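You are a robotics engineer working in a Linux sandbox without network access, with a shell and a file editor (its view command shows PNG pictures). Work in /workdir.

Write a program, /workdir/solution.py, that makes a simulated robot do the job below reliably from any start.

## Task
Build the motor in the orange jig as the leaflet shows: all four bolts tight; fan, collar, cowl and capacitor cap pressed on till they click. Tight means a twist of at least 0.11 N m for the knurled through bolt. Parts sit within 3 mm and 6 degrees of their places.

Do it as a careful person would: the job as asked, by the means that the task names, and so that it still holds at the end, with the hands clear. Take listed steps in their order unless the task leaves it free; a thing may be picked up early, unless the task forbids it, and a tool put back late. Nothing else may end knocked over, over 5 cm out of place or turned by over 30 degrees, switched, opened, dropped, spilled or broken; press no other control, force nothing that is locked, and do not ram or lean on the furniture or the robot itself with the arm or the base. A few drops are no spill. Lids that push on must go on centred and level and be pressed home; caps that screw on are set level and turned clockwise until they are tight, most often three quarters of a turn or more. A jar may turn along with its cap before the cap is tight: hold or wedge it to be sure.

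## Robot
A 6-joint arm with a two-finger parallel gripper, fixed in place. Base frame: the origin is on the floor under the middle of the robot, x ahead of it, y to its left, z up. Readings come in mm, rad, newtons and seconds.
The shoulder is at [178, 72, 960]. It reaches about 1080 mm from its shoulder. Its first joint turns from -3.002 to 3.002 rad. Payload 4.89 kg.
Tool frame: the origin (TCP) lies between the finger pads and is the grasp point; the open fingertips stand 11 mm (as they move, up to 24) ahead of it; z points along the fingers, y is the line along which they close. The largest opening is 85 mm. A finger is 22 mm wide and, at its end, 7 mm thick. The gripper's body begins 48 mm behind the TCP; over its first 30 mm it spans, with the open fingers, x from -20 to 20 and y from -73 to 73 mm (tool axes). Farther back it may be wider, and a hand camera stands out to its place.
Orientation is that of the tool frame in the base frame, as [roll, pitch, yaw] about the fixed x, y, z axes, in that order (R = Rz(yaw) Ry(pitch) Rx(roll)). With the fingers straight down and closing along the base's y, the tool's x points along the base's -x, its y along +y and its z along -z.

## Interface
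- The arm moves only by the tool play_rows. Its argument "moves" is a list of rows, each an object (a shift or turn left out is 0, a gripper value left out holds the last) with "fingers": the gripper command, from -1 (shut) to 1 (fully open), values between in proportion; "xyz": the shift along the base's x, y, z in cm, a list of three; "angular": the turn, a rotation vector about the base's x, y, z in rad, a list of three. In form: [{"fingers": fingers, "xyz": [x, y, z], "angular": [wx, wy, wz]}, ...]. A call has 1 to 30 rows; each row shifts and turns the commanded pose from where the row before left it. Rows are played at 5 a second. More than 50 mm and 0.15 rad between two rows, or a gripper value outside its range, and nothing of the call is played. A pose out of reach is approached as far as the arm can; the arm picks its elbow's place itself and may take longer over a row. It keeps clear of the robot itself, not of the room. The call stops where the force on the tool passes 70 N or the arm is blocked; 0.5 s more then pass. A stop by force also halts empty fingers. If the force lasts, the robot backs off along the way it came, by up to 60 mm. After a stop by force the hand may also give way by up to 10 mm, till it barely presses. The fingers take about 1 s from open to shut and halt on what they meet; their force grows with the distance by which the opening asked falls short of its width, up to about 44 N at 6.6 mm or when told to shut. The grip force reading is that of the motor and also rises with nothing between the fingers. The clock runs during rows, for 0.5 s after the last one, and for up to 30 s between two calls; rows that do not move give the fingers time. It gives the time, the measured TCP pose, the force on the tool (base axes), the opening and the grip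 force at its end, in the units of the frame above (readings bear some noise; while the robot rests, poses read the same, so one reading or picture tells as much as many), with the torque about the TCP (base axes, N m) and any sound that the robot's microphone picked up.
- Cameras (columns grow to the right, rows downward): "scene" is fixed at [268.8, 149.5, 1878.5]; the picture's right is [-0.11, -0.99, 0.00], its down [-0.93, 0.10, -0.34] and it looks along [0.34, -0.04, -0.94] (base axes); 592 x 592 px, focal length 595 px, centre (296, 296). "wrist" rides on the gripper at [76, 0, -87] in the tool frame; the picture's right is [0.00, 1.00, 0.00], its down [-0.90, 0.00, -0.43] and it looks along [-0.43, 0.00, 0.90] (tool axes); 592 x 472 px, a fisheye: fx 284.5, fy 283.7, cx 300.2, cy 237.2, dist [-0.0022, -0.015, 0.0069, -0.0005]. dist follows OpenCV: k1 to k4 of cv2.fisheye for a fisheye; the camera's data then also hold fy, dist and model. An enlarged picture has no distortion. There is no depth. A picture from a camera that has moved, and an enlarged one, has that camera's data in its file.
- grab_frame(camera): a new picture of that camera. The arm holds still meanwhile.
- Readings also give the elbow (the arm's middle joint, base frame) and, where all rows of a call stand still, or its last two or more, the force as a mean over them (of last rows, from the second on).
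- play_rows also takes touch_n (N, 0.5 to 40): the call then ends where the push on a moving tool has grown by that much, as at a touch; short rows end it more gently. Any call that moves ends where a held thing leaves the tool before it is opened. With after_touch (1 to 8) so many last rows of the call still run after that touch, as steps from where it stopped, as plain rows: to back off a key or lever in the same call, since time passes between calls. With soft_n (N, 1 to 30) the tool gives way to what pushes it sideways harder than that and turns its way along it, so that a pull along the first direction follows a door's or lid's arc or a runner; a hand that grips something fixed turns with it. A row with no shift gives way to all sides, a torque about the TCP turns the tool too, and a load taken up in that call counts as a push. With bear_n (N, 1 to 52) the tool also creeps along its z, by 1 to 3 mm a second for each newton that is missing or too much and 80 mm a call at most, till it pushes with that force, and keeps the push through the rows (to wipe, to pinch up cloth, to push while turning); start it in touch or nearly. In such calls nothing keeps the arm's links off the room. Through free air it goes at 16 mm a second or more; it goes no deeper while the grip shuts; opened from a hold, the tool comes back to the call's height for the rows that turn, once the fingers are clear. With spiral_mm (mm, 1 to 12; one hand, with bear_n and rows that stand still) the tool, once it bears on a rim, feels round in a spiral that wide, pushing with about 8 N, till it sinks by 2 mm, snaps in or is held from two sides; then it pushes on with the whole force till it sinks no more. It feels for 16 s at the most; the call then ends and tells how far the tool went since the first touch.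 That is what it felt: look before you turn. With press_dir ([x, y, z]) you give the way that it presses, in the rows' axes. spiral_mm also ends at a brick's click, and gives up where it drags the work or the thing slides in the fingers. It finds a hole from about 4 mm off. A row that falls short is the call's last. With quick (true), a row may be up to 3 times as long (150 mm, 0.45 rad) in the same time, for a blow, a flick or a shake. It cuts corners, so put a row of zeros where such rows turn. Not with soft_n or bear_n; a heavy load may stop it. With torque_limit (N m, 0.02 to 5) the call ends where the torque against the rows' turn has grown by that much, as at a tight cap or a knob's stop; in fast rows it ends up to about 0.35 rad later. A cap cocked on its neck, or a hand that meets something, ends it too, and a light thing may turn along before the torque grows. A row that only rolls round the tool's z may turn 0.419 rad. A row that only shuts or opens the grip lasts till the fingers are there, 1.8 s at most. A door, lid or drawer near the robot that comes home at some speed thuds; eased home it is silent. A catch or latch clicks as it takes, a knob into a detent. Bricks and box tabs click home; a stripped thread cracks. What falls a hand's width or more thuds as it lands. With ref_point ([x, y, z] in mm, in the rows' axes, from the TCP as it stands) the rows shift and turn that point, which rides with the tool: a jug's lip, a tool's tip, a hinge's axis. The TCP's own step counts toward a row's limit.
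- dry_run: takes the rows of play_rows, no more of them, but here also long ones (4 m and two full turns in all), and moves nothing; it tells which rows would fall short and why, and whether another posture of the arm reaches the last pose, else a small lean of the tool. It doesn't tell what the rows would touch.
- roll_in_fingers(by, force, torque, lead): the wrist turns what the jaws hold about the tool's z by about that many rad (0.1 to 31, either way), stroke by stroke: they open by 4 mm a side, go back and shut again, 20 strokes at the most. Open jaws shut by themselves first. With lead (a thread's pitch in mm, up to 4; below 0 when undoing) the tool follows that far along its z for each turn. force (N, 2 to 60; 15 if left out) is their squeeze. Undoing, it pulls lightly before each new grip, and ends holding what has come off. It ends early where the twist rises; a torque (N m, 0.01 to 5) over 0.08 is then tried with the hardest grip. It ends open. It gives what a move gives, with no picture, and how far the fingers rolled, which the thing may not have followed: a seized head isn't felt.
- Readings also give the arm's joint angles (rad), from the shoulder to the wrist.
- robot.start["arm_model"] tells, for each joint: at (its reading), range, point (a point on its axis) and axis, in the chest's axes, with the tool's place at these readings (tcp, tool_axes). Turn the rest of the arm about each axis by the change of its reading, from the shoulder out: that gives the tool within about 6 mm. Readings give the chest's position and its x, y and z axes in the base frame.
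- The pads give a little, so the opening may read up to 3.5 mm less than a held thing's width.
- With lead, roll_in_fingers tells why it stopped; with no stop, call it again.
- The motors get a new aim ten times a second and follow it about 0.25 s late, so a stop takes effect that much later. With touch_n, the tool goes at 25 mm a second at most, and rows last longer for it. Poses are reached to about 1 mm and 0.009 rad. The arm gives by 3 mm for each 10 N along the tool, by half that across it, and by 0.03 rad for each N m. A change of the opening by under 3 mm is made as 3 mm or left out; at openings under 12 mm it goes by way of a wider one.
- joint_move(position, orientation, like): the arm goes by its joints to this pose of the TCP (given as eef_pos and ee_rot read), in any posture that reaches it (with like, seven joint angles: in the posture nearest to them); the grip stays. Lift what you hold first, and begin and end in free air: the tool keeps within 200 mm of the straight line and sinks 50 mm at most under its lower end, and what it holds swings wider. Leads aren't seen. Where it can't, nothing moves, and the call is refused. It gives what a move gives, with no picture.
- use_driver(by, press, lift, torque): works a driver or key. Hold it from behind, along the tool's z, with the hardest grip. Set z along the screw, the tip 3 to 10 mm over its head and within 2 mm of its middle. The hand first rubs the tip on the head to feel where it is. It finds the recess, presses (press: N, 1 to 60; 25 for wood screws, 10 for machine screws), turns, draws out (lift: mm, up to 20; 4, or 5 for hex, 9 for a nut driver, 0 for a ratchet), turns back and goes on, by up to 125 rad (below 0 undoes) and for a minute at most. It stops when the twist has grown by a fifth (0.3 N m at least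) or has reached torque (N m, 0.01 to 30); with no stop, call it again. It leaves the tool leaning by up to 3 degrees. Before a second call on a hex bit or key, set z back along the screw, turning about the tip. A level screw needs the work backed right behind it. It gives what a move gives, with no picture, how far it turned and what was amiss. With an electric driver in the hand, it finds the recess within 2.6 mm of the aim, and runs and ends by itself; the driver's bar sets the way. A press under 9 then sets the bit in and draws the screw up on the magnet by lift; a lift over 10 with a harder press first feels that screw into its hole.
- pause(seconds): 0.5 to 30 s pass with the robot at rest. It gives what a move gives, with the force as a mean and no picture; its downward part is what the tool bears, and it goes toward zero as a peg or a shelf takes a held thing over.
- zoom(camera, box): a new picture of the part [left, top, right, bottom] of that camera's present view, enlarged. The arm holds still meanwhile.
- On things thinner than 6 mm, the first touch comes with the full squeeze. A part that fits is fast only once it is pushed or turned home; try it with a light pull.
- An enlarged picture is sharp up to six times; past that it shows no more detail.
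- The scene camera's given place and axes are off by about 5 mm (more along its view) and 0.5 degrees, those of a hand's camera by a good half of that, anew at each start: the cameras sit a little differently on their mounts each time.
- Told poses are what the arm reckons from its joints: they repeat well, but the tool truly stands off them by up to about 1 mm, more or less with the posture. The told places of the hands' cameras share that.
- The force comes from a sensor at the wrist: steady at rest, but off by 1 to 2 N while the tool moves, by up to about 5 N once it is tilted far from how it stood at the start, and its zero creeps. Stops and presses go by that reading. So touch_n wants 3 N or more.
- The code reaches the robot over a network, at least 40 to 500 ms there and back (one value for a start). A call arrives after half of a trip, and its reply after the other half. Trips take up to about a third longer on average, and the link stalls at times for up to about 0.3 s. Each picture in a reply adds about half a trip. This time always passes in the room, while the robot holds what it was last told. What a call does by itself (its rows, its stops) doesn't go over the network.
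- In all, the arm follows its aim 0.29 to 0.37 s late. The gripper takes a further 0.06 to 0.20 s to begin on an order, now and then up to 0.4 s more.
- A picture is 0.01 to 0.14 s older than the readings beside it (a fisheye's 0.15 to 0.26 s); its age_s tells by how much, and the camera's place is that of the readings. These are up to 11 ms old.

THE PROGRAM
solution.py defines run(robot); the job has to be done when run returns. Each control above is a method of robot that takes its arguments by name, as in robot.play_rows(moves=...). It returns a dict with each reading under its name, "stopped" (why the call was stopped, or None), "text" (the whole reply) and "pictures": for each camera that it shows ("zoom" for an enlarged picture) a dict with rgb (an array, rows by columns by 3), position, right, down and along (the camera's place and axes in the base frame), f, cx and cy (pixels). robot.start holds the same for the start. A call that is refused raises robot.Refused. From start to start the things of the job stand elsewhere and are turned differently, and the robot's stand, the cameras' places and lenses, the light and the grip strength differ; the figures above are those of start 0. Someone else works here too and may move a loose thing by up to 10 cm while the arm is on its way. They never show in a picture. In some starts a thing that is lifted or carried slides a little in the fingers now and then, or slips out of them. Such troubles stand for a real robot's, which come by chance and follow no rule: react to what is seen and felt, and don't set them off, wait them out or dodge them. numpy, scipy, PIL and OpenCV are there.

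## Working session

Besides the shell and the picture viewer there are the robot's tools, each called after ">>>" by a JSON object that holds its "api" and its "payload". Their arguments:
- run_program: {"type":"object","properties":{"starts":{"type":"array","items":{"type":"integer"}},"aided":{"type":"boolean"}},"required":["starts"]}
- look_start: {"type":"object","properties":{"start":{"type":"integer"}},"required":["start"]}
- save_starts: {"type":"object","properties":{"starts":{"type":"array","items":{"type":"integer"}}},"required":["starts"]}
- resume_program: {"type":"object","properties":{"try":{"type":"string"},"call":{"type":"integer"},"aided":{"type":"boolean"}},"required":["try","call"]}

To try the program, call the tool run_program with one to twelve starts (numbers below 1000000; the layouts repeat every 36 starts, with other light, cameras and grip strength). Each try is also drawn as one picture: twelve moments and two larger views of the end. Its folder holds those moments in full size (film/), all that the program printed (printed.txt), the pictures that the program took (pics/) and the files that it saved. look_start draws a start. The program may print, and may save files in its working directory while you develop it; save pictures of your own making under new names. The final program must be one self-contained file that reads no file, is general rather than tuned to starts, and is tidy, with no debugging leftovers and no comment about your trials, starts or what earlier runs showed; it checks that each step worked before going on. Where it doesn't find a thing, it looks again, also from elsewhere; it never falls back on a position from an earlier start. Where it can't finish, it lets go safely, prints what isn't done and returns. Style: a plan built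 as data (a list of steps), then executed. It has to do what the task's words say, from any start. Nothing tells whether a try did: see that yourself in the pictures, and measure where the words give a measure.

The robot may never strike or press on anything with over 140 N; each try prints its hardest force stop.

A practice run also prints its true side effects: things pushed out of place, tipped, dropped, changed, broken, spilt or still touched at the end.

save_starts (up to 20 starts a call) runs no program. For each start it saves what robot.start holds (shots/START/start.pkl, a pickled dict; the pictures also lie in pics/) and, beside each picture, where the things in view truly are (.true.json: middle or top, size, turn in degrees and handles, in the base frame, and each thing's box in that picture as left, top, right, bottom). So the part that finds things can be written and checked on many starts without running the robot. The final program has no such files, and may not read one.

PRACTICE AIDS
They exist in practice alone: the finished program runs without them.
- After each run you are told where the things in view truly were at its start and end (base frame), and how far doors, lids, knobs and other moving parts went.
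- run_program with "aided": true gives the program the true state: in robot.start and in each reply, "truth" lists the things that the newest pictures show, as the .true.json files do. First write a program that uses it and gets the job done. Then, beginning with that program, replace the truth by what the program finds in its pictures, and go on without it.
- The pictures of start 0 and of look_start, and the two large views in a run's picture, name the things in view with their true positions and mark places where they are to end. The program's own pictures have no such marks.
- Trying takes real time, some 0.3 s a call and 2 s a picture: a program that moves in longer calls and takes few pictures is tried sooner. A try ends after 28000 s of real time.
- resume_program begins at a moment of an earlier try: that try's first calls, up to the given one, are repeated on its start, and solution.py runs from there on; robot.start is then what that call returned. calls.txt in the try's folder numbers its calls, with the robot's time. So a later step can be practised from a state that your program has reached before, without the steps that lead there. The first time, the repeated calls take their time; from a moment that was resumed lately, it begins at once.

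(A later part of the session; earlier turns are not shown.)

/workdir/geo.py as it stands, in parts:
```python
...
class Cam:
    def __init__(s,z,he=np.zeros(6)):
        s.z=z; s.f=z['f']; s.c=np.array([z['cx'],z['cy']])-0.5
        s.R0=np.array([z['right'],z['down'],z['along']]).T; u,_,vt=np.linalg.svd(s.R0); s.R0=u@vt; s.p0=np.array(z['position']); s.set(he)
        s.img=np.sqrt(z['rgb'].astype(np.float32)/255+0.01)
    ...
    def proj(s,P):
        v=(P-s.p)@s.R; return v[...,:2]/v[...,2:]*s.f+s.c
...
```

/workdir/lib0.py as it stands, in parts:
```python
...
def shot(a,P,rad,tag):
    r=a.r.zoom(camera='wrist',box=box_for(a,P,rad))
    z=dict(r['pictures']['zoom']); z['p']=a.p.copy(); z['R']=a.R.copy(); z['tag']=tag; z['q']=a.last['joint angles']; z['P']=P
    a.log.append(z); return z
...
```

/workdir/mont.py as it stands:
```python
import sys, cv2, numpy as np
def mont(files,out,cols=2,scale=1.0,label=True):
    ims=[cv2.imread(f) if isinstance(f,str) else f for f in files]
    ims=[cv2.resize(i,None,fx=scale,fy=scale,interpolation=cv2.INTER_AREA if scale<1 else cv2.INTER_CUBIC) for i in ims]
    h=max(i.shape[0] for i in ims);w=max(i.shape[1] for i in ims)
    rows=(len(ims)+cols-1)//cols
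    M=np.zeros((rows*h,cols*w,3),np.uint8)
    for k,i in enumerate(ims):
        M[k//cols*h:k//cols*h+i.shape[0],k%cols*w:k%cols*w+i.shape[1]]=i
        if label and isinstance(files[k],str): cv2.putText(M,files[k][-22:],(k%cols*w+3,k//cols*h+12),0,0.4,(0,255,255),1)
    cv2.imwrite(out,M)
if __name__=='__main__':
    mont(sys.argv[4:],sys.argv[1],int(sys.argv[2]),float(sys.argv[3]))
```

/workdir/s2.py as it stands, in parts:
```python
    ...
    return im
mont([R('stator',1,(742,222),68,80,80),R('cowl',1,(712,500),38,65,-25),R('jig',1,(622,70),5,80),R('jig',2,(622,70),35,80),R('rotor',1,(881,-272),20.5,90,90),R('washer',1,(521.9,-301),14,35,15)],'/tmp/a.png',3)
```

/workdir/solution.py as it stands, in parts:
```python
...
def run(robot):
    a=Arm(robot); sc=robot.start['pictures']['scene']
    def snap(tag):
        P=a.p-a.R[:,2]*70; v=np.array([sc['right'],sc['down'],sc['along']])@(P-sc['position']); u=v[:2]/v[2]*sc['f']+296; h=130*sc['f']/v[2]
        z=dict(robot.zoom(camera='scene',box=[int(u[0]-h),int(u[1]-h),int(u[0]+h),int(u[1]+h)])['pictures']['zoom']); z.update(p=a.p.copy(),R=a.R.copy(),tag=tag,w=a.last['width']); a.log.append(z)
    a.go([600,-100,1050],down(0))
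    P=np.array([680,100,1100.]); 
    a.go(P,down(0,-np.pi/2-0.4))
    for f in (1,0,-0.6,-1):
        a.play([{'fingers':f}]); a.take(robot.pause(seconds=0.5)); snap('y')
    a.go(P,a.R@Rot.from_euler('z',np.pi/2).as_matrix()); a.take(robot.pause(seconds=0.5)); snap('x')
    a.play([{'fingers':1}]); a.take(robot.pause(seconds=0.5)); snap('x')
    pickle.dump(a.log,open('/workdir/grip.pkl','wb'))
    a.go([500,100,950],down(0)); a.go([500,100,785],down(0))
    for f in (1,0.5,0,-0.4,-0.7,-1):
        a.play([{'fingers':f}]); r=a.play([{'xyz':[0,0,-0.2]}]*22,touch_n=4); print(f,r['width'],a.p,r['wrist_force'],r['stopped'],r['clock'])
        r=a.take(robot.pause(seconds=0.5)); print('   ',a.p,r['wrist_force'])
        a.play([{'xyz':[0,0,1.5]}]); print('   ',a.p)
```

>>> {"api": "run_program", "payload": {"starts": [0]}}

```text
start 0: the program ran to its end; ended at 63 s after 46 calls; force stops 0; side effects: none; picture: runs/007_start0/film.png
truly, at the start (base frame, mm): front end shield middle [555.0, 239.0, 749.0], turned -123.0 degrees; ball bearing middle [782.0, 107.0, 744.0], turned 163.0 degrees; teal motor stator middle [742.0, 222.0, 777.0], turned 80.0 degrees; motor rotor middle [881.0, -272.0, 760.0], turned -8.0 degrees; brass spacer sleeve middle [782.0, -226.0, 749.0], turned -174.0 degrees; ball bearing middle [599.0, -10.0, 744.0], turned 15.0 degrees; red fibre washer middle [521.0, -300.0, 755.0], turned -75.0 degrees; rear end shield middle [556.0, 500.0, 750.0], turned -27.0 degrees; white run capacitor middle [635.0, -345.0, 767.0], turned -75.0 degrees; knurled through bolt middle [710.0, -146.0, 790.0], turned -90.0 degrees; knurled through bolt middle [710.0, -178.0, 790.0], turned -90.0 degrees; knurled through bolt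 middle [710.0, -210.0, 790.0], turned -90.0 degrees; knurled through bolt middle [710.0, -242.0, 790.0], turned -90.0 degrees; white cooling fan middle [556.0, -172.0, 751.0], turned 92.0 degrees; black fan collar middle [702.0, -5.0, 744.0], turned 35.0 degrees; teal fan cowl middle [712.0, 501.0, 769.0], turned -25.0 degrees
truly, at the end (base frame, mm): front end shield middle [555.0, 239.0, 749.0], turned -123.0 degrees; ball bearing middle [782.0, 107.0, 744.0], turned 163.0 degrees; teal motor stator middle [742.0, 222.0, 777.0], turned 80.0 degrees; motor rotor middle [881.0, -272.0, 760.0], turned -8.0 degrees; brass spacer sleeve middle [782.0, -226.0, 749.0], turned -174.0 degrees; ball bearing middle [599.0, -10.0, 744.0], turned 15.0 degrees; red fibre washer middle [521.0, -300.0, 755.0], turned -75.0 degrees; rear end shield middle [556.0, 500.0, 750.0], turned -27.0 degrees; white run capacitor middle [635.0, -345.0, 767.0], turned -75.0 degrees; knurled through bolt middle [710.0, -146.0, 790.0], turned -90.0 degrees; knurled through bolt middle [710.0, -178.0, 790.0], turned -90.0 degrees; knurled through bolt middle [710.0, -210.0, 790.0], turned -90.0 degrees; knurled through bolt middle [710.0, -242.0, 790.0], turned -90.0 degrees; white cooling fan middle [556.0, -172.0, 751.0], turned 92.0 degrees; black fan collar middle [702.0, -5.0, 744.0], turned 35.0 degrees; teal fan cowl middle [712.0, 501.0, 769.0], turned -25.0 degrees
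1 85.3 [499.6 100.4 751.1] [-0.5, -0.7, 1.4] stopped in row 20: the force on the tool changed by as much as was asked; the commanded pose now lies on the row's line, as far along as the tool got 33.7
    [499.6 100.4 751.2] [-0.4, -0.7, 0.8]
    [499.5 100.6 766.5]
0.5 64.4 [499.5 100.6 757.9] [-0.3, -0.4, 0.8] stopped in row 6: the force on the tool changed by as much as was asked; the commanded pose now lies on the row's line, as far along as the tool got 38.7
    [499.5 100.6 758. ] [-0.2, -0.4, 0.6]
    [499.5 100.4 772.9]
0 42.4 [499.8 100.5 762.5] [-0.3, 0.3, 1.5] stopped in row 7: the force on the tool changed by as much as was asked; the commanded pose now lies on the row's line, as far along as the tool got 43.9
    [499.9 100.5 762.5] [0.0, 0.0, 1.1]
    [499.7 100.3 777.5]
-0.4 25.2 [499.6 100.6 764. ] [-0.4, -0.7, 1.5] stopped in row 9: the force on the tool changed by as much as was asked; the commanded pose now lies on the row's line, as far along as the tool got 49.4
    [499.7 100.6 764.1] [0.2, -0.8, 0.7]
    [499.8 100.5 779.6]
-0.7 12.5 [499.4 100.6 764.4] [-0.3, -0.7, 0.6] stopped in row 9: the force on the tool changed by as much as was asked; the commanded pose now lies on the row's line, as far along as the tool got 54.9
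    [499.5 100.6 764.4] [-0.2, -0.6, 0.6]
    [499.8 100.5 779.8]
-1 0.0 [499.7 100.2 764.2] [-0.1, -0.8, 0.6] stopped in row 10: the force on the tool changed by as much as was asked; the commanded pose now lies on the row's line, as far along as the tool got 60.6
    [499.8 100.2 764.1] [0.1, -0.8, 0.7]
    [500.  100.6 778.9]
```

```bash
cd /workdir; python3 - <<'E'
from geo import *
from mont import mont
L=pickle.load(open('grip.pkl','rb')); ims=[]
for z in L:
    cam=Cam(z); R=z['R']; e=R[:,1] if z['tag']=='y' else R[:,0]
    k=1.9; A,B=np.meshgrid((np.arange(560)-280)/k,(np.arange(560)-470)/k)
    u=cam.proj(z['p']+A[...,None]*e+B[...,None]*R[:,2]).astype(np.float32)
    im=cv2.remap(z['rgb'],u[...,0],u[...,1],cv2.INTER_CUBIC)[:,:,::-1]; im=(255*(im/255)**0.6).astype(np.uint8)
    for t in range(-140,141,20):
        im[::4,int(280+t*k)]=(0,255,255); cv2.putText(im,str(t),(int(272+t*k),12),0,0.3,(0,0,255),1)
    for t in range(-240,41,20):
        im[int(470+t*k),::4]=(0,255,255); cv2.putText(im,str(t),(0,int(470+t*k)),0,0.35,(0,0,255),1)
    ims.append(im); print(z['w'],np.round(R.T@(cam.p-z['p'])))
mont(ims,'/tmp/a.png',3)
for s in (0,1,9,16): 
    d=pickle.load(open(f'shots/{s}/start.pkl','rb')); print(d['arm_model']['point'][0],d['arm_model']['range'][0],d['joint angles'])
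    p=d['pictures']['wrist']; R=Rot.from_euler('xyz',d['ee_rot']).as_matrix(); print('  ',np.round(R.T@(p['position']-d['eef_pos']),2),np.round(R.T@p['along'],4),np.round(R.T@p['right'],4))
E
```

```text
85.3 [-878.   50.  -71.]
43.3 [-878.   50.  -71.]
17.2 [-878.   50.  -71.]
0.0 [-878.   50.  -71.]
0.0 [ 49. 877. -68.]
85.3 [ 49. 877. -68.]
[60.0, 0.0, 0.0] [-2.96706, 2.96706] [-1.019, -0.225, 0.0, 2.136, 1.911, 1.571, -1.019]
   [ 75.8  -0.8 -88. ] [-0.43   -0.0012  0.9029] [6.0e-04 1.0e+00 1.6e-03]
[60.0, 0.0, 0.0] [-2.96706, 2.96706] [0.777, -0.068, 0.0, 1.986, 1.918, 1.571, 0.777]
   [ 76.    -0.81 -87.9 ] [-0.4307 -0.0014  0.9025] [-2.2e-03  1.0e+00  6.0e-04]
[60.0, 0.0, 0.0] [-2.96706, 2.96706] [-1.204, -0.028, 0.0, 1.897, 1.869, 1.573, -1.204]
   [ 76.8   -0.62 -87.5 ] [-4.303e-01  9.000e-04  9.027e-01] [ 1.1e-03  1.0e+00 -5.0e-04]
[60.0, 0.0, 0.0] [-2.96706, 2.96706] [0.986, -0.084, 0.0, 1.941, 1.855, 1.571, 0.986]
   [ 7.58e+01  2.00e-02 -8.76e+01] [-4.299e-01  5.000e-04  9.029e-01] [2.2e-03 1.0e+00 6.0e-04]
```

View /tmp/a.png

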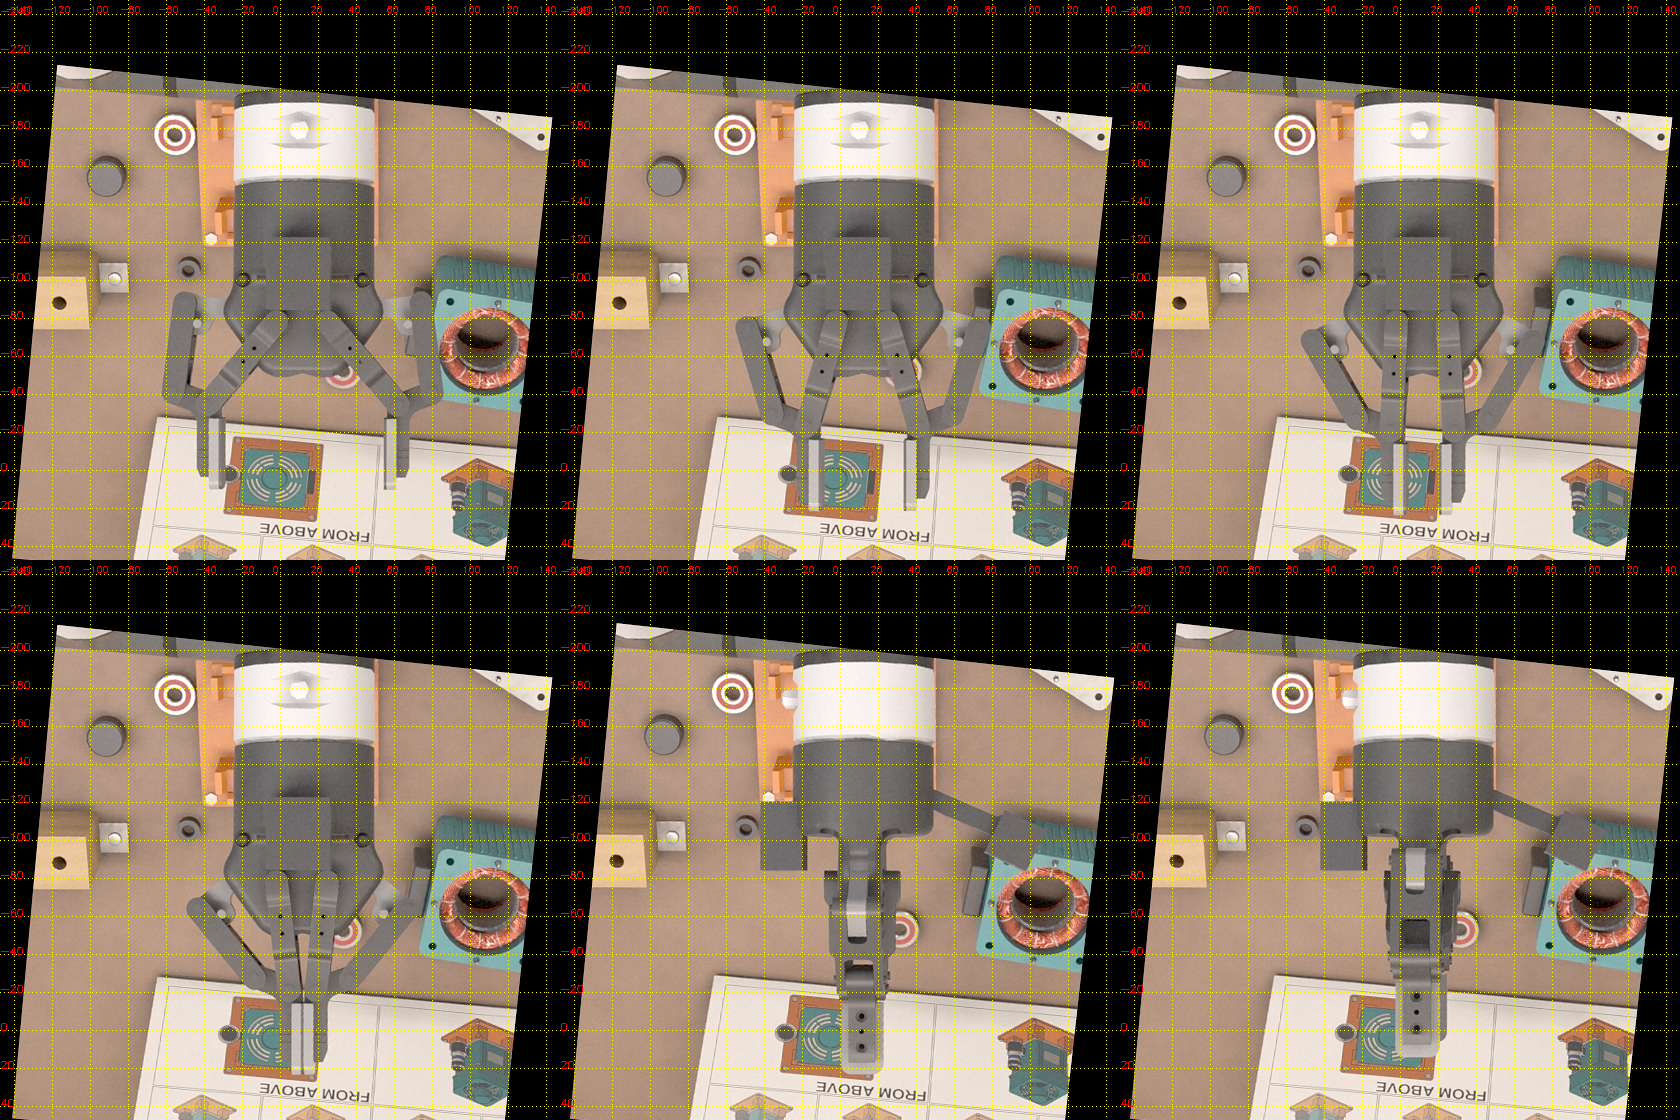

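```bash
cd /workdir
mkdir -p src data; cat > src/a_arm.py <<'E'
import cv2
import numpy as np
from scipy.optimize import least_squares
from scipy.spatial.transform import Rotation

# ---------------------------------------------------------------- poses
# Lengths are in mm and angles in rad. A pose is a 4 x 4 matrix in the base frame.

UP = np.array([0.0, 0.0, 1.0])
FINGERS_DOWN = np.diag([-1.0, 1.0, -1.0])


class Trouble(Exception):
    """A step did not work out."""


def unit(v):
    return v / np.maximum(np.linalg.norm(v, axis=-1, keepdims=True), 1e-9)


def wrap(angle, period=2 * np.pi):
    return (angle + period / 2) % period - period / 2


def level(angle):
    """The horizontal unit vector with this bearing."""
    return np.array([np.cos(angle), np.sin(angle), 0.0])


def turn(vector):
    return Rotation.from_rotvec(vector).as_matrix()


def turn_vector(matrix):
    return Rotation.from_matrix(matrix).as_rotvec()


def pose(place=(0, 0, 0), axes=np.eye(3)):
    result = np.eye(4)
    result[:3, :3], result[:3, 3] = axes, place
    return result


def upright(place, yaw=0.0):
    return pose(place, turn(yaw * UP))


def shifted(start, by):
    return pose(start[:3, 3] + by, start[:3, :3])


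def apply(frame, points):
    return np.asarray(points, float) @ frame[:3, :3].T + frame[:3, 3]


def inverse(frame):
    return pose(-frame[:3, :3].T @ frame[:3, 3], frame[:3, :3].T)


def yaw_and_lean(axes):
    """Splits a turn into one about the vertical and the lean (a rotation vector) before it."""
    yaw = np.arctan2(axes[1, 0] - axes[0, 1], axes[0, 0] + axes[1, 1])
    return yaw, turn_vector(turn(-yaw * UP) @ axes)


def yaw_of(frame):
    return yaw_and_lean(frame[:3, :3])[0]


def lean_of(frame):
    return np.arccos(np.clip(frame[2, 2], -1, 1))


def hand_axes(heading, tilt=0.0):
    """Fingers down with the camera looking along the heading; a tilt swings the fingers that way."""
    return turn(heading * UP) @ turn([0, -tilt, 0]) @ FINGERS_DOWN


def heading_of(tool):
    return yaw_and_lean(tool[:3, :3] @ FINGERS_DOWN)[0]


# ---------------------------------------------------------------- the arm

WRIST_BACK, WRIST_LINK, WRIST_ASIDE, ARM_REACH = 242.0, 100.0, 127.0, 805.0
MAX_ROLL = 2.85
FULL_OPENING = 85.0


def tip_ahead(opening):
    """How far the fingertips stand ahead of the TCP."""
    return np.interp(opening, [0, 12, 25, 42, 53, 64, 75, 85], [24, 24.2, 23.9, 22.3, 20.4, 17.8, 14.6, 11])


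class Arm:
    """The robot's controls, with the newest readings."""

    def __init__(self, robot):
        self.robot = robot
        self.shoulder = np.array(robot.start["arm_model"]["point"][0]) + robot.start["chest position"]
        self.heard = ""
        self.note(robot.start)

    def note(self, reply):
        self.reply = reply
        self.tool = pose(reply["eef_pos"], Rotation.from_euler("xyz", reply["ee_rot"]).as_matrix())
        self.force = np.array(reply["wrist_force"], float)
        self.opening = reply["width"]
        self.heard += " ".join(str(value) for key, value in reply.items() if "sound" in key or "hear" in key)
        return reply

    @property
    def place(self):
        return self.tool[:3, 3]

    def play(self, rows, **options):
        """Plays the rows; returns why they were stopped, or None."""
        for first in range(0, len(rows), 30):
            reply = self.note(self.robot.play_rows(moves=rows[first:first + 30], **options))
            if reply["stopped"]:
                return reply["stopped"]
        return None

    def rest(self, seconds=0.5):
        self.note(self.robot.pause(seconds=seconds))

    def set_opening(self, opening):
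        self.play([{"fingers": float(np.clip(2 * opening / FULL_OPENING - 1, -1, 1))}])

    def wrist(self, tool):
        """The two wrist joints' centres and the axis of the arm's plane for a tool pose."""
        outer = tool[:3, 3] - WRIST_BACK * tool[:3, 2]
        x, y, _ = outer - self.shoulder
        bearing = np.arctan2(y, x) - np.arcsin(min(WRIST_ASIDE / np.hypot(x, y), 1))
        aside = level(bearing + np.pi / 2)
        return outer, outer - WRIST_LINK * unit(np.cross(tool[:3, 2], aside)), aside

    def roll(self, tool):
        """The last joint's angle for a tool pose."""
        outer, inner, aside = self.wrist(tool)
        ahead = unit(outer - inner)
        return np.arctan2(ahead @ tool[:3, 1], -ahead @ tool[:3, 0])

    def reaches(self, tool):
        _, inner, aside = self.wrist(tool)
        stretch = np.linalg.norm(inner - WRIST_ASIDE * aside - self.shoulder)
        return 200 < stretch < ARM_REACH and abs(self.roll(tool)) < MAX_ROLL

    def way(self, goal, count, start=None):
        """Poses from the start to the goal, turning the way round that the last joint allows."""
        start = self.tool if start is None else start
        (h0, lean0), (h1, lean1) = (yaw_and_lean(t[:3, :3] @ FINGERS_DOWN) for t in (start, goal))
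        b0, b1 = (np.arctan2(t[1, 3], t[0, 3]) for t in (start, goal))
        swing = self.roll(start) - self.roll(goal) + b1 - b0
        swing += wrap(h1 - h0 - swing)
        return [pose(start[:3, 3] * (1 - s) + goal[:3, 3] * s,
                     turn((h0 + s * swing) * UP) @ turn(lean0 * (1 - s) + lean1 * s) @ FINGERS_DOWN)
                for s in np.linspace(0, 1, count + 1)]

    def rows_through(self, poses, step=45.0, swing=0.14):
        """Rows that lead from the present pose through these poses, evenly paced."""
        poses = [self.tool] + list(poses)
        spins = [turn_vector(b[:3, :3] @ a[:3, :3].T) for a, b in zip(poses, poses[1:])]
        shifts = [b[:3, 3] - a[:3, 3] for a, b in zip(poses, poses[1:])]
        costs = [max(np.linalg.norm(d) / step, np.linalg.norm(w) / swing, 1e-6) for d, w in zip(shifts, spins)]
        marks = np.r_[0, np.cumsum(costs)]
        rows, last = [], self.tool
        for mark in np.linspace(0, marks[-1], int(np.ceil(marks[-1])) + 1)[1:]:
            k = min(np.searchsorted(marks, mark, "right") - 1, len(costs) - 1)
            s = (mark - marks[k]) / costs[k]
            here = pose(poses[k][:3, 3] + s * shifts[k], turn(s * spins[k]) @ poses[k][:3, :3])
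            rows.append(row(here[:3, 3] - last[:3, 3], turn_vector(here[:3, :3] @ last[:3, :3].T)))
            last = here
        return rows

    def follow(self, poses, step=45.0, swing=0.14, opening=None):
        """Moves through free air and comes to rest."""
        rows = self.rows_through(poses, step, swing) + [row()]
        if opening is not None:
            rows[0]["fingers"] = float(np.clip(2 * opening / FULL_OPENING - 1, -1, 1))
        stopped = self.play(rows)
        if stopped:
            raise Trouble("the arm was stopped on its way: " + stopped)

    def move(self, goal, **pace):
        self.follow(self.way(goal, 12)[1:], **pace)

    def trim(self, goal, within=0.22):
        """Closes the last millimetre across the tool with the wrist joints, whose steps are the finest."""
        for _ in range(4):
            miss = (goal[:3, 3] - self.place) * [1, 1, 0]
            if np.linalg.norm(miss) < within:
                return
            if np.linalg.norm(miss) > 1.6:
                self.play([row(miss), row()])
                continue
            lever = self.place - self.wrist(self.tool)[1]
            spin = np.cross(miss, UP) / -lever[2]
            self.play([row(np.cross(spin, lever), spin), row()])

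    def feel(self, by, force=4.0, step=3.0, **options):
        """Shifts the tool in a straight line; returns whether a touch ended that early."""
        count = max(1, int(np.ceil(np.linalg.norm(by) / step)))
        return self.play([row(np.asarray(by) / count)] * count, touch_n=force, **options) is not None

    def shift(self, by, step=20.0):
        count = max(1, int(np.ceil(np.linalg.norm(by) / step)))
        return self.play([row(np.asarray(by) / count)] * count)


def row(shift=(0, 0, 0), spin=(0, 0, 0)):
    return {"xyz": [float(v) / 10 for v in shift], "angular": [float(v) for v in spin]}
E
cat > solution.py <<'E'
import sys,os,pickle; sys.path.insert(0,'/workdir/src')
from a_arm import *
CAM=pose([76,0,-87.5],np.array([[0,1,0],[-0.9029,0,-0.43],[-0.43,0,0.9029]]).T)
def run(robot):
    a=Arm(robot); log=[]; s=os.getcwd().split('start')[-1]
    th=robot.start['truth']; b=np.array([t['centre'] for t in th if 'bolt' in t['name']]); d=b[0]-b[-1]; ang=round((np.arctan2(d[1],d[0])-np.pi/2)/(np.pi/4))*np.pi/4
    J=upright([*b[0][:2],740],ang)@upright([-90,216,0])
    def shot(P,rad,tag):
        v=apply(inverse(a.tool@CAM),P); r=np.hypot(v[0],v[1]); u=np.array([300.2,237.2])+284*np.arctan2(r,v[2])*v[:2]/max(r,1e-9); h=max(284*np.arctan(rad/np.linalg.norm(v)),45)
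        z=dict(robot.zoom(camera='wrist',box=[int(max(u[0]-h,0)),int(max(u[1]-h,0)),int(min(u[0]+h,592)),int(min(u[1]+h,472))])['pictures']['zoom']); z.update(tool=a.tool,tag=tag,P=P,w=a.opening,q=a.reply['joint angles']); log.append(z)
    def aim(P,dist,heading,off=0.3):
        for tilt in np.arange(0,0.8,0.1):
            R=hand_axes(heading,tilt); c=P-dist*(np.sin(off+tilt)*level(heading)-np.cos(off+tilt)*UP); T=pose(c-R@CAM[:3,3],R)
            if a.reaches(T): return T
    first=True
    for x,y in [(-90,-400),(130,-400),(130,-135),(-90,-135),(-90,135),(130,135),(130,400),(-90,400)]:
        P=apply(J,[x,y,0]); T=aim(P,400,ang,0.2)
        if T is None: T=aim(P,400,np.arctan2(P[1],P[0]),0.2)
        a.move(T); shot(P,215,'survey')
    for k,(h,off,tilt) in enumerate([(0,.3,0),(1.5,.3,0),(-1.5,.3,0),(0,.3,0.45),(0,.3,-.45),(0,-0.05,0),(1.0,0.3,0.4)]):
        P=apply(J,[0,0,20]); R=hand_axes(ang+h,tilt); c=P-260*(np.sin(off+tilt)*level(ang+h)-np.cos(off+tilt)*UP)
        a.move(pose(c-R@CAM[:3,3],R)); shot(P,100,'calib')
    for t in sorted(th,key=lambda t:-apply(inverse(J),t['centre'])[1]):
        if 'bolt' in t['name'] and np.linalg.norm(np.array(t['centre'])-b[1])>1: continue
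        P=np.array([*t['centre'][:2],min(t['foot_top_z'][1],840)]); T=aim(P,240,np.arctan2(P[1],P[0]),0.35)
        if T is None: continue
        T[2,3]=max(T[2,3],880); a.move(T); shot(P,max(t['size'])*0.62+15 if 'bolt' not in t['name'] else 75,t['name'])
    pickle.dump(dict(log=log,truth=th,J=J,start={k:v for k,v in robot.start.items() if k!='truth'}),open(f'/workdir/data/s{s}.pkl','wb'))
E
```

```text
(no output)
```

>>> {"api": "run_program", "payload": {"starts": [3,6,13,16,17,9,11,2], "aided": true}}

```text
start 3: the program ran to its end; ended at 69 s after 56 calls; force stops 0; side effects: none; picture: runs/008_start3/film.png
truly, at the start (base frame, mm): front end shield middle [308.0, 516.0, 749.0], turned 133.0 degrees; ball bearing middle [442.0, 392.0, 744.0], turned -148.0 degrees; teal motor stator middle [448.0, 587.0, 777.0], turned -52.0 degrees; motor rotor middle [655.0, 168.0, 760.0], turned -109.0 degrees; brass spacer sleeve middle [606.0, 395.0, 749.0], turned -17.0 degrees; ball bearing middle [678.0, 352.0, 744.0], turned 94.0 degrees; red fibre washer middle [591.0, 203.0, 755.0], turned -40.0 degrees; rear end shield middle [267.0, 649.0, 750.0], turned -165.0 degrees; white run capacitor middle [531.0, 354.0, 767.0], turned 18.0 degrees; knurled through bolt middle [747.0, 399.0, 790.0], turned -45.0 degrees; knurled through bolt middle [769.0, 376.0, 790.0], turned -45.0 degrees; knurled through bolt middle [792.0, 354.0, 790.0], turned -45.0 degrees; knurled through bolt middle [815.0, 331.0, 790.0], turned -45.0 degrees; white cooling fan middle [629.0, 536.0, 751.0], turned -60.0 degrees; black fan collar middle [795.0, 480.0, 744.0], turned 125.0 degrees; teal fan cowl middle [308.0, 821.0, 769.0], turned 69.0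 degrees
truly, at the end (base frame, mm): front end shield middle [308.0, 516.0, 749.0], turned 133.0 degrees; ball bearing middle [442.0, 392.0, 744.0], turned -148.0 degrees; teal motor stator middle [448.0, 587.0, 777.0], turned -52.0 degrees; motor rotor middle [655.0, 168.0, 760.0], turned -109.0 degrees; brass spacer sleeve middle [606.0, 395.0, 749.0], turned -17.0 degrees; ball bearing middle [678.0, 352.0, 744.0], turned 94.0 degrees; red fibre washer middle [591.0, 203.0, 755.0], turned -40.0 degrees; rear end shield middle [267.0, 649.0, 750.0], turned -165.0 degrees; white run capacitor middle [531.0, 354.0, 767.0], turned 18.0 degrees; knurled through bolt middle [747.0, 399.0, 790.0], turned -45.0 degrees; knurled through bolt middle [769.0, 376.0, 790.0], turned -45.0 degrees; knurled through bolt middle [792.0, 354.0, 790.0], turned -45.0 degrees; knurled through bolt middle [815.0, 331.0, 790.0], turned -45.0 degrees; white cooling fan middle [629.0, 536.0, 751.0], turned -60.0 degrees; black fan collar middle [795.0, 480.0, 744.0], turned 125.0 degrees; teal fan cowl middle [308.0, 821.0, 769.0], turned 69.0 degrees

start 6: the program ran to its end; ended at 68 s after 56 calls; force stops 0; side effects: none; picture: runs/008_start6/film.png
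truly, at the start (base frame, mm): front end shield middle [212.0, 623.0, 749.0], turned -120.0 degrees; ball bearing middle [538.0, 416.0, 744.0], turned -101.0 degrees; teal motor stator middle [460.0, 667.0, 777.0], turned -75.0 degrees; motor rotor middle [485.0, 505.0, 766.0], turned -35.0 degrees; brass spacer sleeve middle [703.0, 152.0, 749.0], turned 98.0 degrees; ball bearing middle [598.0, 473.0, 744.0], turned 0.0 degrees; red fibre washer middle [653.0, 185.0, 755.0], turned -60.0 degrees; rear end shield middle [181.0, 879.0, 750.0], turned -136.0 degrees; white run capacitor middle [678.0, 409.0, 767.0], turned 16.0 degrees; knurled through bolt middle [711.0, 434.0, 790.0], turned -45.0 degrees; knurled through bolt middle [734.0, 412.0, 790.0], turned -45.0 degrees; knurled through bolt middle [757.0, 389.0, 790.0], turned -45.0 degrees; knurled through bolt middle [779.0, 366.0, 790.0], turned -45.0 degrees; white cooling fan middle [646.0, 318.0, 751.0], turned 29.0 degrees; black fan collar middle [583.0, 624.0, 744.0], turned 48.0 degrees; teal fan cowl middle [313.0, 746.0, 769.0], turned -21.0 degrees
truly, at the end (base frame, mm): front end shield middle [212.0, 623.0, 749.0], turned -120.0 degrees; ball bearing middle [538.0, 416.0, 744.0], turned -101.0 degrees; teal motor stator middle [460.0, 667.0, 777.0], turned -75.0 degrees; motor rotor middle [485.0, 505.0, 766.0], turned -35.0 degrees; brass spacer sleeve middle [703.0, 152.0, 749.0], turned 98.0 degrees; ball bearing middle [598.0, 473.0, 744.0], turned 0.0 degrees; red fibre washer middle [653.0, 185.0, 755.0], turned -60.0 degrees; rear end shield middle [181.0, 879.0, 750.0], turned -136.0 degrees; white run capacitor middle [678.0, 409.0, 767.0], turned 16.0 degrees; knurled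 through bolt middle [711.0, 434.0, 790.0], turned -45.0 degrees; knurled through bolt middle [734.0, 412.0, 790.0], turned -45.0 degrees; knurled through bolt middle [757.0, 389.0, 790.0], turned -45.0 degrees; knurled through bolt middle [779.0, 366.0, 790.0], turned -45.0 degrees; white cooling fan middle [646.0, 318.0, 751.0], turned 29.0 degrees; black fan collar middle [583.0, 624.0, 744.0], turned 48.0 degrees; teal fan cowl middle [313.0, 746.0, 769.0], turned -21.0 degrees

start 13: the program ran to its end; ended at 74 s after 56 calls; force stops 0; side effects: none; picture: runs/008_start13/film.png
truly, at the start (base frame, mm): front end shield middle [279.0, 656.0, 749.0], turned 31.0 degrees; ball bearing middle [530.0, 703.0, 744.0], turned 93.0 degrees; teal motor stator middle [367.0, 856.0, 777.0], turned 130.0 degrees; motor rotor middle [508.0, 583.0, 767.0], turned -161.0 degrees; brass spacer sleeve middle [483.0, 479.0, 749.0], turned -41.0 degrees; ball bearing middle [665.0, 656.0, 744.0], turned 155.0 degrees; red fibre washer middle [641.0, 412.0, 755.0], turned -49.0 degrees; rear end shield middle [152.0, 749.0, 750.0], turned -11.0 degrees; white run capacitor middle [432.0, 428.0, 767.0], turned 60.0 degrees; knurled through bolt middle [676.0, 540.0, 790.0], turned -45.0 degrees; knurled through bolt middle [699.0, 518.0, 790.0], turned -45.0 degrees; knurled through bolt middle [721.0, 495.0, 790.0], turned -45.0 degrees; knurled through bolt middle [744.0, 472.0, 790.0], turned -45.0 degrees; white cooling fan middle [757.0, 341.0, 751.0], turned 141.0 degrees; black fan collar middle [749.0, 561.0, 744.0], turned 162.0 degrees; teal fan cowl middle [187.0, 983.0, 769.0], turned 116.0 degrees
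truly, at the end (base frame, mm): front end shield middle [279.0, 656.0, 749.0], turned 31.0 degrees; ball bearing middle [530.0, 703.0, 744.0], turned 93.0 degrees; teal motor stator middle [367.0, 856.0, 777.0], turned 130.0 degrees; motor rotor middle [508.0, 583.0, 767.0], turned -161.0 degrees; brass spacer sleeve middle [483.0, 479.0, 749.0], turned -41.0 degrees; ball bearing middle [665.0, 656.0, 744.0], turned 155.0 degrees; red fibre washer middle [641.0, 412.0, 755.0], turned -49.0 degrees; rear end shield middle [152.0, 749.0, 750.0], turned -11.0 degrees; white run capacitor middle [432.0, 428.0, 767.0], turned 60.0 degrees; knurled through bolt middle [676.0, 540.0, 790.0], turned -45.0 degrees; knurled through bolt middle [699.0, 518.0, 790.0], turned -45.0 degrees; knurled through bolt middle [721.0, 495.0, 790.0], turned -45.0 degrees; knurled through bolt middle [744.0, 472.0, 790.0], turned -45.0 degrees; white cooling fan middle [757.0, 341.0, 751.0], turned 141.0 degrees; black fan collar middle [749.0, 561.0, 744.0], turned 162.0 degrees; teal fan cowl middle [187.0, 983.0, 769.0], turned 116.0 degrees

start 16: the program ran to its end; ended at 73 s after 56 calls; force stops 0; side effects: none; picture: runs/008_start16/film.png
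truly, at the start (base frame, mm): front end shield middle [462.0, 486.0, 749.0], turned -75.0 degrees; ball bearing middle [702.0, 582.0, 744.0], turned -109.0 degrees; teal motor stator middle [516.0, 740.0, 777.0], turned -46.0 degrees; motor rotor middle [969.0, 492.0, 760.0], turned -12.0 degrees; brass spacer sleeve middle [830.0, 362.0, 749.0], turned 140.0 degrees; ball bearing middle [669.0, 304.0, 744.0], turned -118.0 degrees; red fibre washer middle [749.0, 267.0, 755.0], turned -74.0 degrees; rear end shield middle [305.0, 709.0, 750.0], turned -60.0 degrees; white run capacitor middle [718.0, 378.0, 767.0], turned 87.0 degrees; knurled through bolt middle [817.0, 470.0, 790.0], turned -45.0 degrees; knurled through bolt middle [840.0, 447.0, 790.0], turned -45.0 degrees; knurled through bolt middle [863.0, 424.0, 790.0], turned -45.0 degrees; knurled through bolt middle [885.0, 402.0, 790.0], turned -45.0 degrees; white cooling fan middle [651.0, 430.0, 751.0], turned 141.0 degrees; black fan collar middle [696.0, 496.0, 744.0], turned -104.0 degrees; teal fan cowl middle [367.0, 850.0, 769.0], turned 34.0 degrees
truly, at the end (base frame, mm): front end shield middle [462.0, 486.0, 749.0], turned -75.0 degrees; ball bearing middle [702.0, 582.0, 744.0], turned -109.0 degrees; teal motor stator middle [516.0, 740.0, 777.0], turned -46.0 degrees; motor rotor middle [969.0, 492.0, 760.0], turned -12.0 degrees; brass spacer sleeve middle [830.0, 362.0, 749.0], turned 140.0 degrees; ball bearing middle [669.0, 304.0, 744.0], turned -118.0 degrees; red fibre washer middle [749.0, 267.0, 755.0], turned -74.0 degrees; rear end shield middle [305.0, 709.0, 750.0], turned -60.0 degrees; white run capacitor middle [718.0, 378.0, 767.0], turned 87.0 degrees; knurled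 through bolt middle [817.0, 470.0, 790.0], turned -45.0 degrees; knurled through bolt middle [840.0, 447.0, 790.0], turned -45.0 degrees; knurled through bolt middle [863.0, 424.0, 790.0], turned -45.0 degrees; knurled through bolt middle [885.0, 402.0, 790.0], turned -45.0 degrees; white cooling fan middle [651.0, 430.0, 751.0], turned 141.0 degrees; black fan collar middle [696.0, 496.0, 744.0], turned -104.0 degrees; teal fan cowl middle [367.0, 850.0, 769.0], turned 34.0 degrees

start 17: the program ran to its end; ended at 83 s after 56 calls; force stops 0; side effects: none; picture: runs/008_start17/film.png
truly, at the start (base frame, mm): front end shield middle [614.0, 425.0, 749.0], turned 25.0 degrees; ball bearing middle [438.0, 622.0, 744.0], turned -26.0 degrees; teal motor stator middle [558.0, 696.0, 777.0], turned 73.0 degrees; motor rotor middle [670.0, 323.0, 760.0], turned 135.0 degrees; brass spacer sleeve middle [756.0, 390.0, 749.0], turned -152.0 degrees; ball bearing middle [762.0, 152.0, 744.0], turned 13.0 degrees; red fibre washer middle [702.0, 246.0, 755.0], turned -50.0 degrees; rear end shield middle [332.0, 694.0, 750.0], turned 54.0 degrees; white run capacitor middle [806.0, 217.0, 767.0], turned 135.0 degrees; knurled through bolt middle [817.0, 470.0, 790.0], turned -45.0 degrees; knurled through bolt middle [840.0, 447.0, 790.0], turned -45.0 degrees; knurled through bolt middle [863.0, 425.0, 790.0], turned -45.0 degrees; knurled through bolt middle [885.0, 402.0, 790.0], turned -45.0 degrees; white cooling fan middle [715.0, 590.0, 751.0], turned 10.0 degrees; black fan collar middle [947.0, 500.0, 744.0], turned 98.0 degrees; teal fan cowl middle [512.0, 907.0, 769.0], turned -134.0 degrees
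truly, at the end (base frame, mm): front end shield middle [614.0, 425.0, 749.0], turned 25.0 degrees; ball bearing middle [438.0, 622.0, 744.0], turned -26.0 degrees; teal motor stator middle [558.0, 696.0, 777.0], turned 73.0 degrees; motor rotor middle [670.0, 323.0, 760.0], turned 135.0 degrees; brass spacer sleeve middle [756.0, 390.0, 749.0], turned -152.0 degrees; ball bearing middle [762.0, 152.0, 744.0], turned 13.0 degrees; red fibre washer middle [702.0, 246.0, 755.0], turned -50.0 degrees; rear end shield middle [332.0, 694.0, 750.0], turned 54.0 degrees; white run capacitor middle [806.0, 217.0, 767.0], turned 135.0 degrees; knurled through bolt middle [817.0, 470.0, 790.0], turned -45.0 degrees; knurled through bolt middle [840.0, 447.0, 790.0], turned -45.0 degrees; knurled through bolt middle [863.0, 425.0, 790.0], turned -45.0 degrees; knurled through bolt middle [885.0, 402.0, 790.0], turned -45.0 degrees; white cooling fan middle [715.0, 590.0, 751.0], turned 10.0 degrees; black fan collar middle [947.0, 500.0, 744.0], turned 98.0 degrees; teal fan cowl middle [512.0, 907.0, 769.0], turned -134.0 degrees

start 9: the program ran to its end; ended at 78 s after 56 calls; force stops 0; side effects: none; picture: runs/008_start9/film.png
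truly, at the start (base frame, mm): front end shield middle [496.0, -344.0, 749.0], turned 7.0 degrees; ball bearing middle [452.0, -830.0, 744.0], turned 41.0 degrees; teal motor stator middle [644.0, -367.0, 777.0], turned 47.0 degrees; motor rotor middle [325.0, -500.0, 760.0], turned 21.0 degrees; brass spacer sleeve middle [296.0, -599.0, 749.0], turned 80.0 degrees; ball bearing middle [523.0, -726.0, 744.0], turned 169.0 degrees; red fibre washer middle [184.0, -682.0, 755.0], turned -161.0 degrees; rear end shield middle [726.0, -207.0, 750.0], turned -136.0 degrees; white run capacitor middle [261.0, -563.0, 767.0], turned 32.0 degrees; knurled through bolt middle [399.0, -747.0, 790.0], turned -135.0 degrees; knurled through bolt middle [376.0, -769.0, 790.0], turned -135.0 degrees; knurled through bolt middle [354.0, -792.0, 790.0], turned -135.0 degrees; knurled through bolt middle [331.0, -815.0, 790.0], turned -135.0 degrees; white cooling fan middle [202.0, -854.0, 751.0], turned -82.0 degrees; black fan collar middle [589.0, -615.0, 744.0], turned 65.0 degrees; teal fan cowl middle [867.0, -316.0, 769.0], turned -98.0 degrees
truly, at the end (base frame, mm): front end shield middle [496.0, -344.0, 749.0], turned 7.0 degrees; ball bearing middle [452.0, -830.0, 744.0], turned 41.0 degrees; teal motor stator middle [644.0, -367.0, 777.0], turned 47.0 degrees; motor rotor middle [325.0, -500.0, 760.0], turned 21.0 degrees; brass spacer sleeve middle [296.0, -599.0, 749.0], turned 80.0 degrees; ball bearing middle [523.0, -726.0, 744.0], turned 169.0 degrees; red fibre washer middle [184.0, -682.0, 755.0], turned -161.0 degrees; rear end shield middle [726.0, -207.0, 750.0], turned -136.0 degrees; white run capacitor middle [261.0, -563.0, 767.0], turned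 32.0 degrees; knurled through bolt middle [399.0, -747.0, 790.0], turned -135.0 degrees; knurled through bolt middle [376.0, -769.0, 790.0], turned -135.0 degrees; knurled through bolt middle [354.0, -792.0, 790.0], turned -135.0 degrees; knurled through bolt middle [331.0, -815.0, 790.0], turned -135.0 degrees; white cooling fan middle [202.0, -854.0, 751.0], turned -82.0 degrees; black fan collar middle [589.0, -615.0, 744.0], turned 65.0 degrees; teal fan cowl middle [867.0, -316.0, 769.0], turned -98.0 degrees

start 11: the program ran to its end; ended at 70 s after 56 calls; force stops 0; side effects: none; picture: runs/008_start11/film.png
truly, at the start (base frame, mm): front end shield middle [343.0, 434.0, 749.0], turned 138.0 degrees; ball bearing middle [602.0, 446.0, 744.0], turned -52.0 degrees; teal motor stator middle [384.0, 652.0, 777.0], turned 165.0 degrees; motor rotor middle [830.0, 204.0, 760.0], turned 156.0 degrees; brass spacer sleeve middle [725.0, 445.0, 749.0], turned -13.0 degrees; ball bearing middle [494.0, 265.0, 744.0], turned -58.0 degrees; red fibre washer middle [541.0, 171.0, 755.0], turned -49.0 degrees; rear end shield middle [148.0, 683.0, 750.0], turned -151.0 degrees; white run capacitor middle [802.0, 324.0, 767.0], turned -115.0 degrees; knurled through bolt middle [711.0, 363.0, 790.0], turned -45.0 degrees; knurled through bolt middle [734.0, 341.0, 790.0], turned -45.0 degrees; knurled through bolt middle [757.0, 318.0, 790.0], turned -45.0 degrees; knurled through bolt middle [779.0, 296.0, 790.0], turned -45.0 degrees; white cooling fan middle [629.0, 294.0, 751.0], turned 165.0 degrees; black fan collar middle [758.0, 402.0, 744.0], turned -143.0 degrees; teal fan cowl middle [327.0, 862.0, 769.0], turned -114.0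 degrees
truly, at the end (base frame, mm): front end shield middle [343.0, 434.0, 749.0], turned 138.0 degrees; ball bearing middle [602.0, 446.0, 744.0], turned -52.0 degrees; teal motor stator middle [384.0, 652.0, 777.0], turned 165.0 degrees; motor rotor middle [830.0, 204.0, 760.0], turned 156.0 degrees; brass spacer sleeve middle [725.0, 445.0, 749.0], turned -13.0 degrees; ball bearing middle [494.0, 265.0, 744.0], turned -58.0 degrees; red fibre washer middle [541.0, 171.0, 755.0], turned -49.0 degrees; rear end shield middle [148.0, 683.0, 750.0], turned -151.0 degrees; white run capacitor middle [802.0, 324.0, 767.0], turned -115.0 degrees; knurled through bolt middle [711.0, 363.0, 790.0], turned -45.0 degrees; knurled through bolt middle [734.0, 341.0, 790.0], turned -45.0 degrees; knurled through bolt middle [757.0, 318.0, 790.0], turned -45.0 degrees; knurled through bolt middle [779.0, 296.0, 790.0], turned -45.0 degrees; white cooling fan middle [629.0, 294.0, 751.0], turned 165.0 degrees; black fan collar middle [758.0, 402.0, 744.0], turned -143.0 degrees; teal fan cowl middle [327.0, 862.0, 769.0], turned -114.0 degrees

start 2: the program ran to its end; ended at 82 s after 56 calls; force stops 0; side effects: none; picture: runs/008_start2/film.png
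truly, at the start (base frame, mm): front end shield middle [194.0, 552.0, 749.0], turned -23.0 degrees; ball bearing middle [531.0, 398.0, 744.0], turned -77.0 degrees; teal motor stator middle [368.0, 638.0, 777.0], turned -141.0 degrees; motor rotor middle [756.0, 184.0, 760.0], turned 180.0 degrees; brass spacer sleeve middle [309.0, 378.0, 749.0], turned 90.0 degrees; ball bearing middle [784.0, 491.0, 744.0], turned -70.0 degrees; red fibre washer middle [534.0, 228.0, 755.0], turned -58.0 degrees; rear end shield middle [241.0, 732.0, 750.0], turned 76.0 degrees; white run capacitor middle [440.0, 333.0, 767.0], turned 81.0 degrees; knurled through bolt middle [640.0, 434.0, 790.0], turned -45.0 degrees; knurled through bolt middle [663.0, 412.0, 790.0], turned -45.0 degrees; knurled through bolt middle [686.0, 389.0, 790.0], turned -45.0 degrees; knurled through bolt middle [708.0, 367.0, 790.0], turned -45.0 degrees; white cooling fan middle [617.0, 309.0, 751.0], turned 14.0 degrees; black fan collar middle [501.0, 646.0, 744.0], turned -86.0 degrees; teal fan cowl middle [207.0, 937.0, 769.0], turned 51.0 degrees
truly, at the end (base frame, mm): front end shield middle [194.0, 552.0, 749.0], turned -23.0 degrees; ball bearing middle [531.0, 398.0, 744.0], turned -77.0 degrees; teal motor stator middle [368.0, 638.0, 777.0], turned -141.0 degrees; motor rotor middle [756.0, 184.0, 760.0], turned 180.0 degrees; ball bearing middle [784.0, 491.0, 744.0], turned -70.0 degrees; red fibre washer middle [534.0, 228.0, 755.0], turned -58.0 degrees; rear end shield middle [241.0, 732.0, 750.0], turned 76.0 degrees; white run capacitor middle [440.0, 333.0, 767.0], turned 81.0 degrees; knurled through bolt middle [640.0, 434.0, 790.0], turned -45.0 degrees; knurled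 through bolt middle [663.0, 412.0, 790.0], turned -45.0 degrees; knurled through bolt middle [686.0, 389.0, 790.0], turned -45.0 degrees; knurled through bolt middle [708.0, 367.0, 790.0], turned -45.0 degrees; white cooling fan middle [617.0, 309.0, 751.0], turned 14.0 degrees; black fan collar middle [501.0, 646.0, 744.0], turned -86.0 degrees; teal fan cowl middle [207.0, 937.0, 769.0], turned 51.0 degrees; black capacitor cap middle [479.0, 433.0, 747.0], turned 124.0 degrees
```

```bash
cd /workdir
python3 - <<'E'
import pickle,cv2,numpy as np
from mont import mont
ims=[]
for s,idx in ((3,(0,3,5)),(6,(3,4,1)),(13,(3,4,6)),(16,(1,2,6))):
    L=pickle.load(open(f'data/s{s}.pkl','rb'))['log']
    ims+=[L[i]['rgb'][:,:,::-1].copy() for i in idx]
    print(s,[round(L[i]['f']) for i in idx],np.round(L[0]['tool'][:3,3]))
mont(ims,'/tmp/a.png',4,0.72)
E
```

```text
3 [429, 425, 427] [ 747.  138. 1044.]
6 [425, 429, 425] [ 712.  175. 1045.]
13 [427, 429, 427] [ 676.  281. 1045.]
16 [429, 423, 427] [ 817.  210. 1044.]
```

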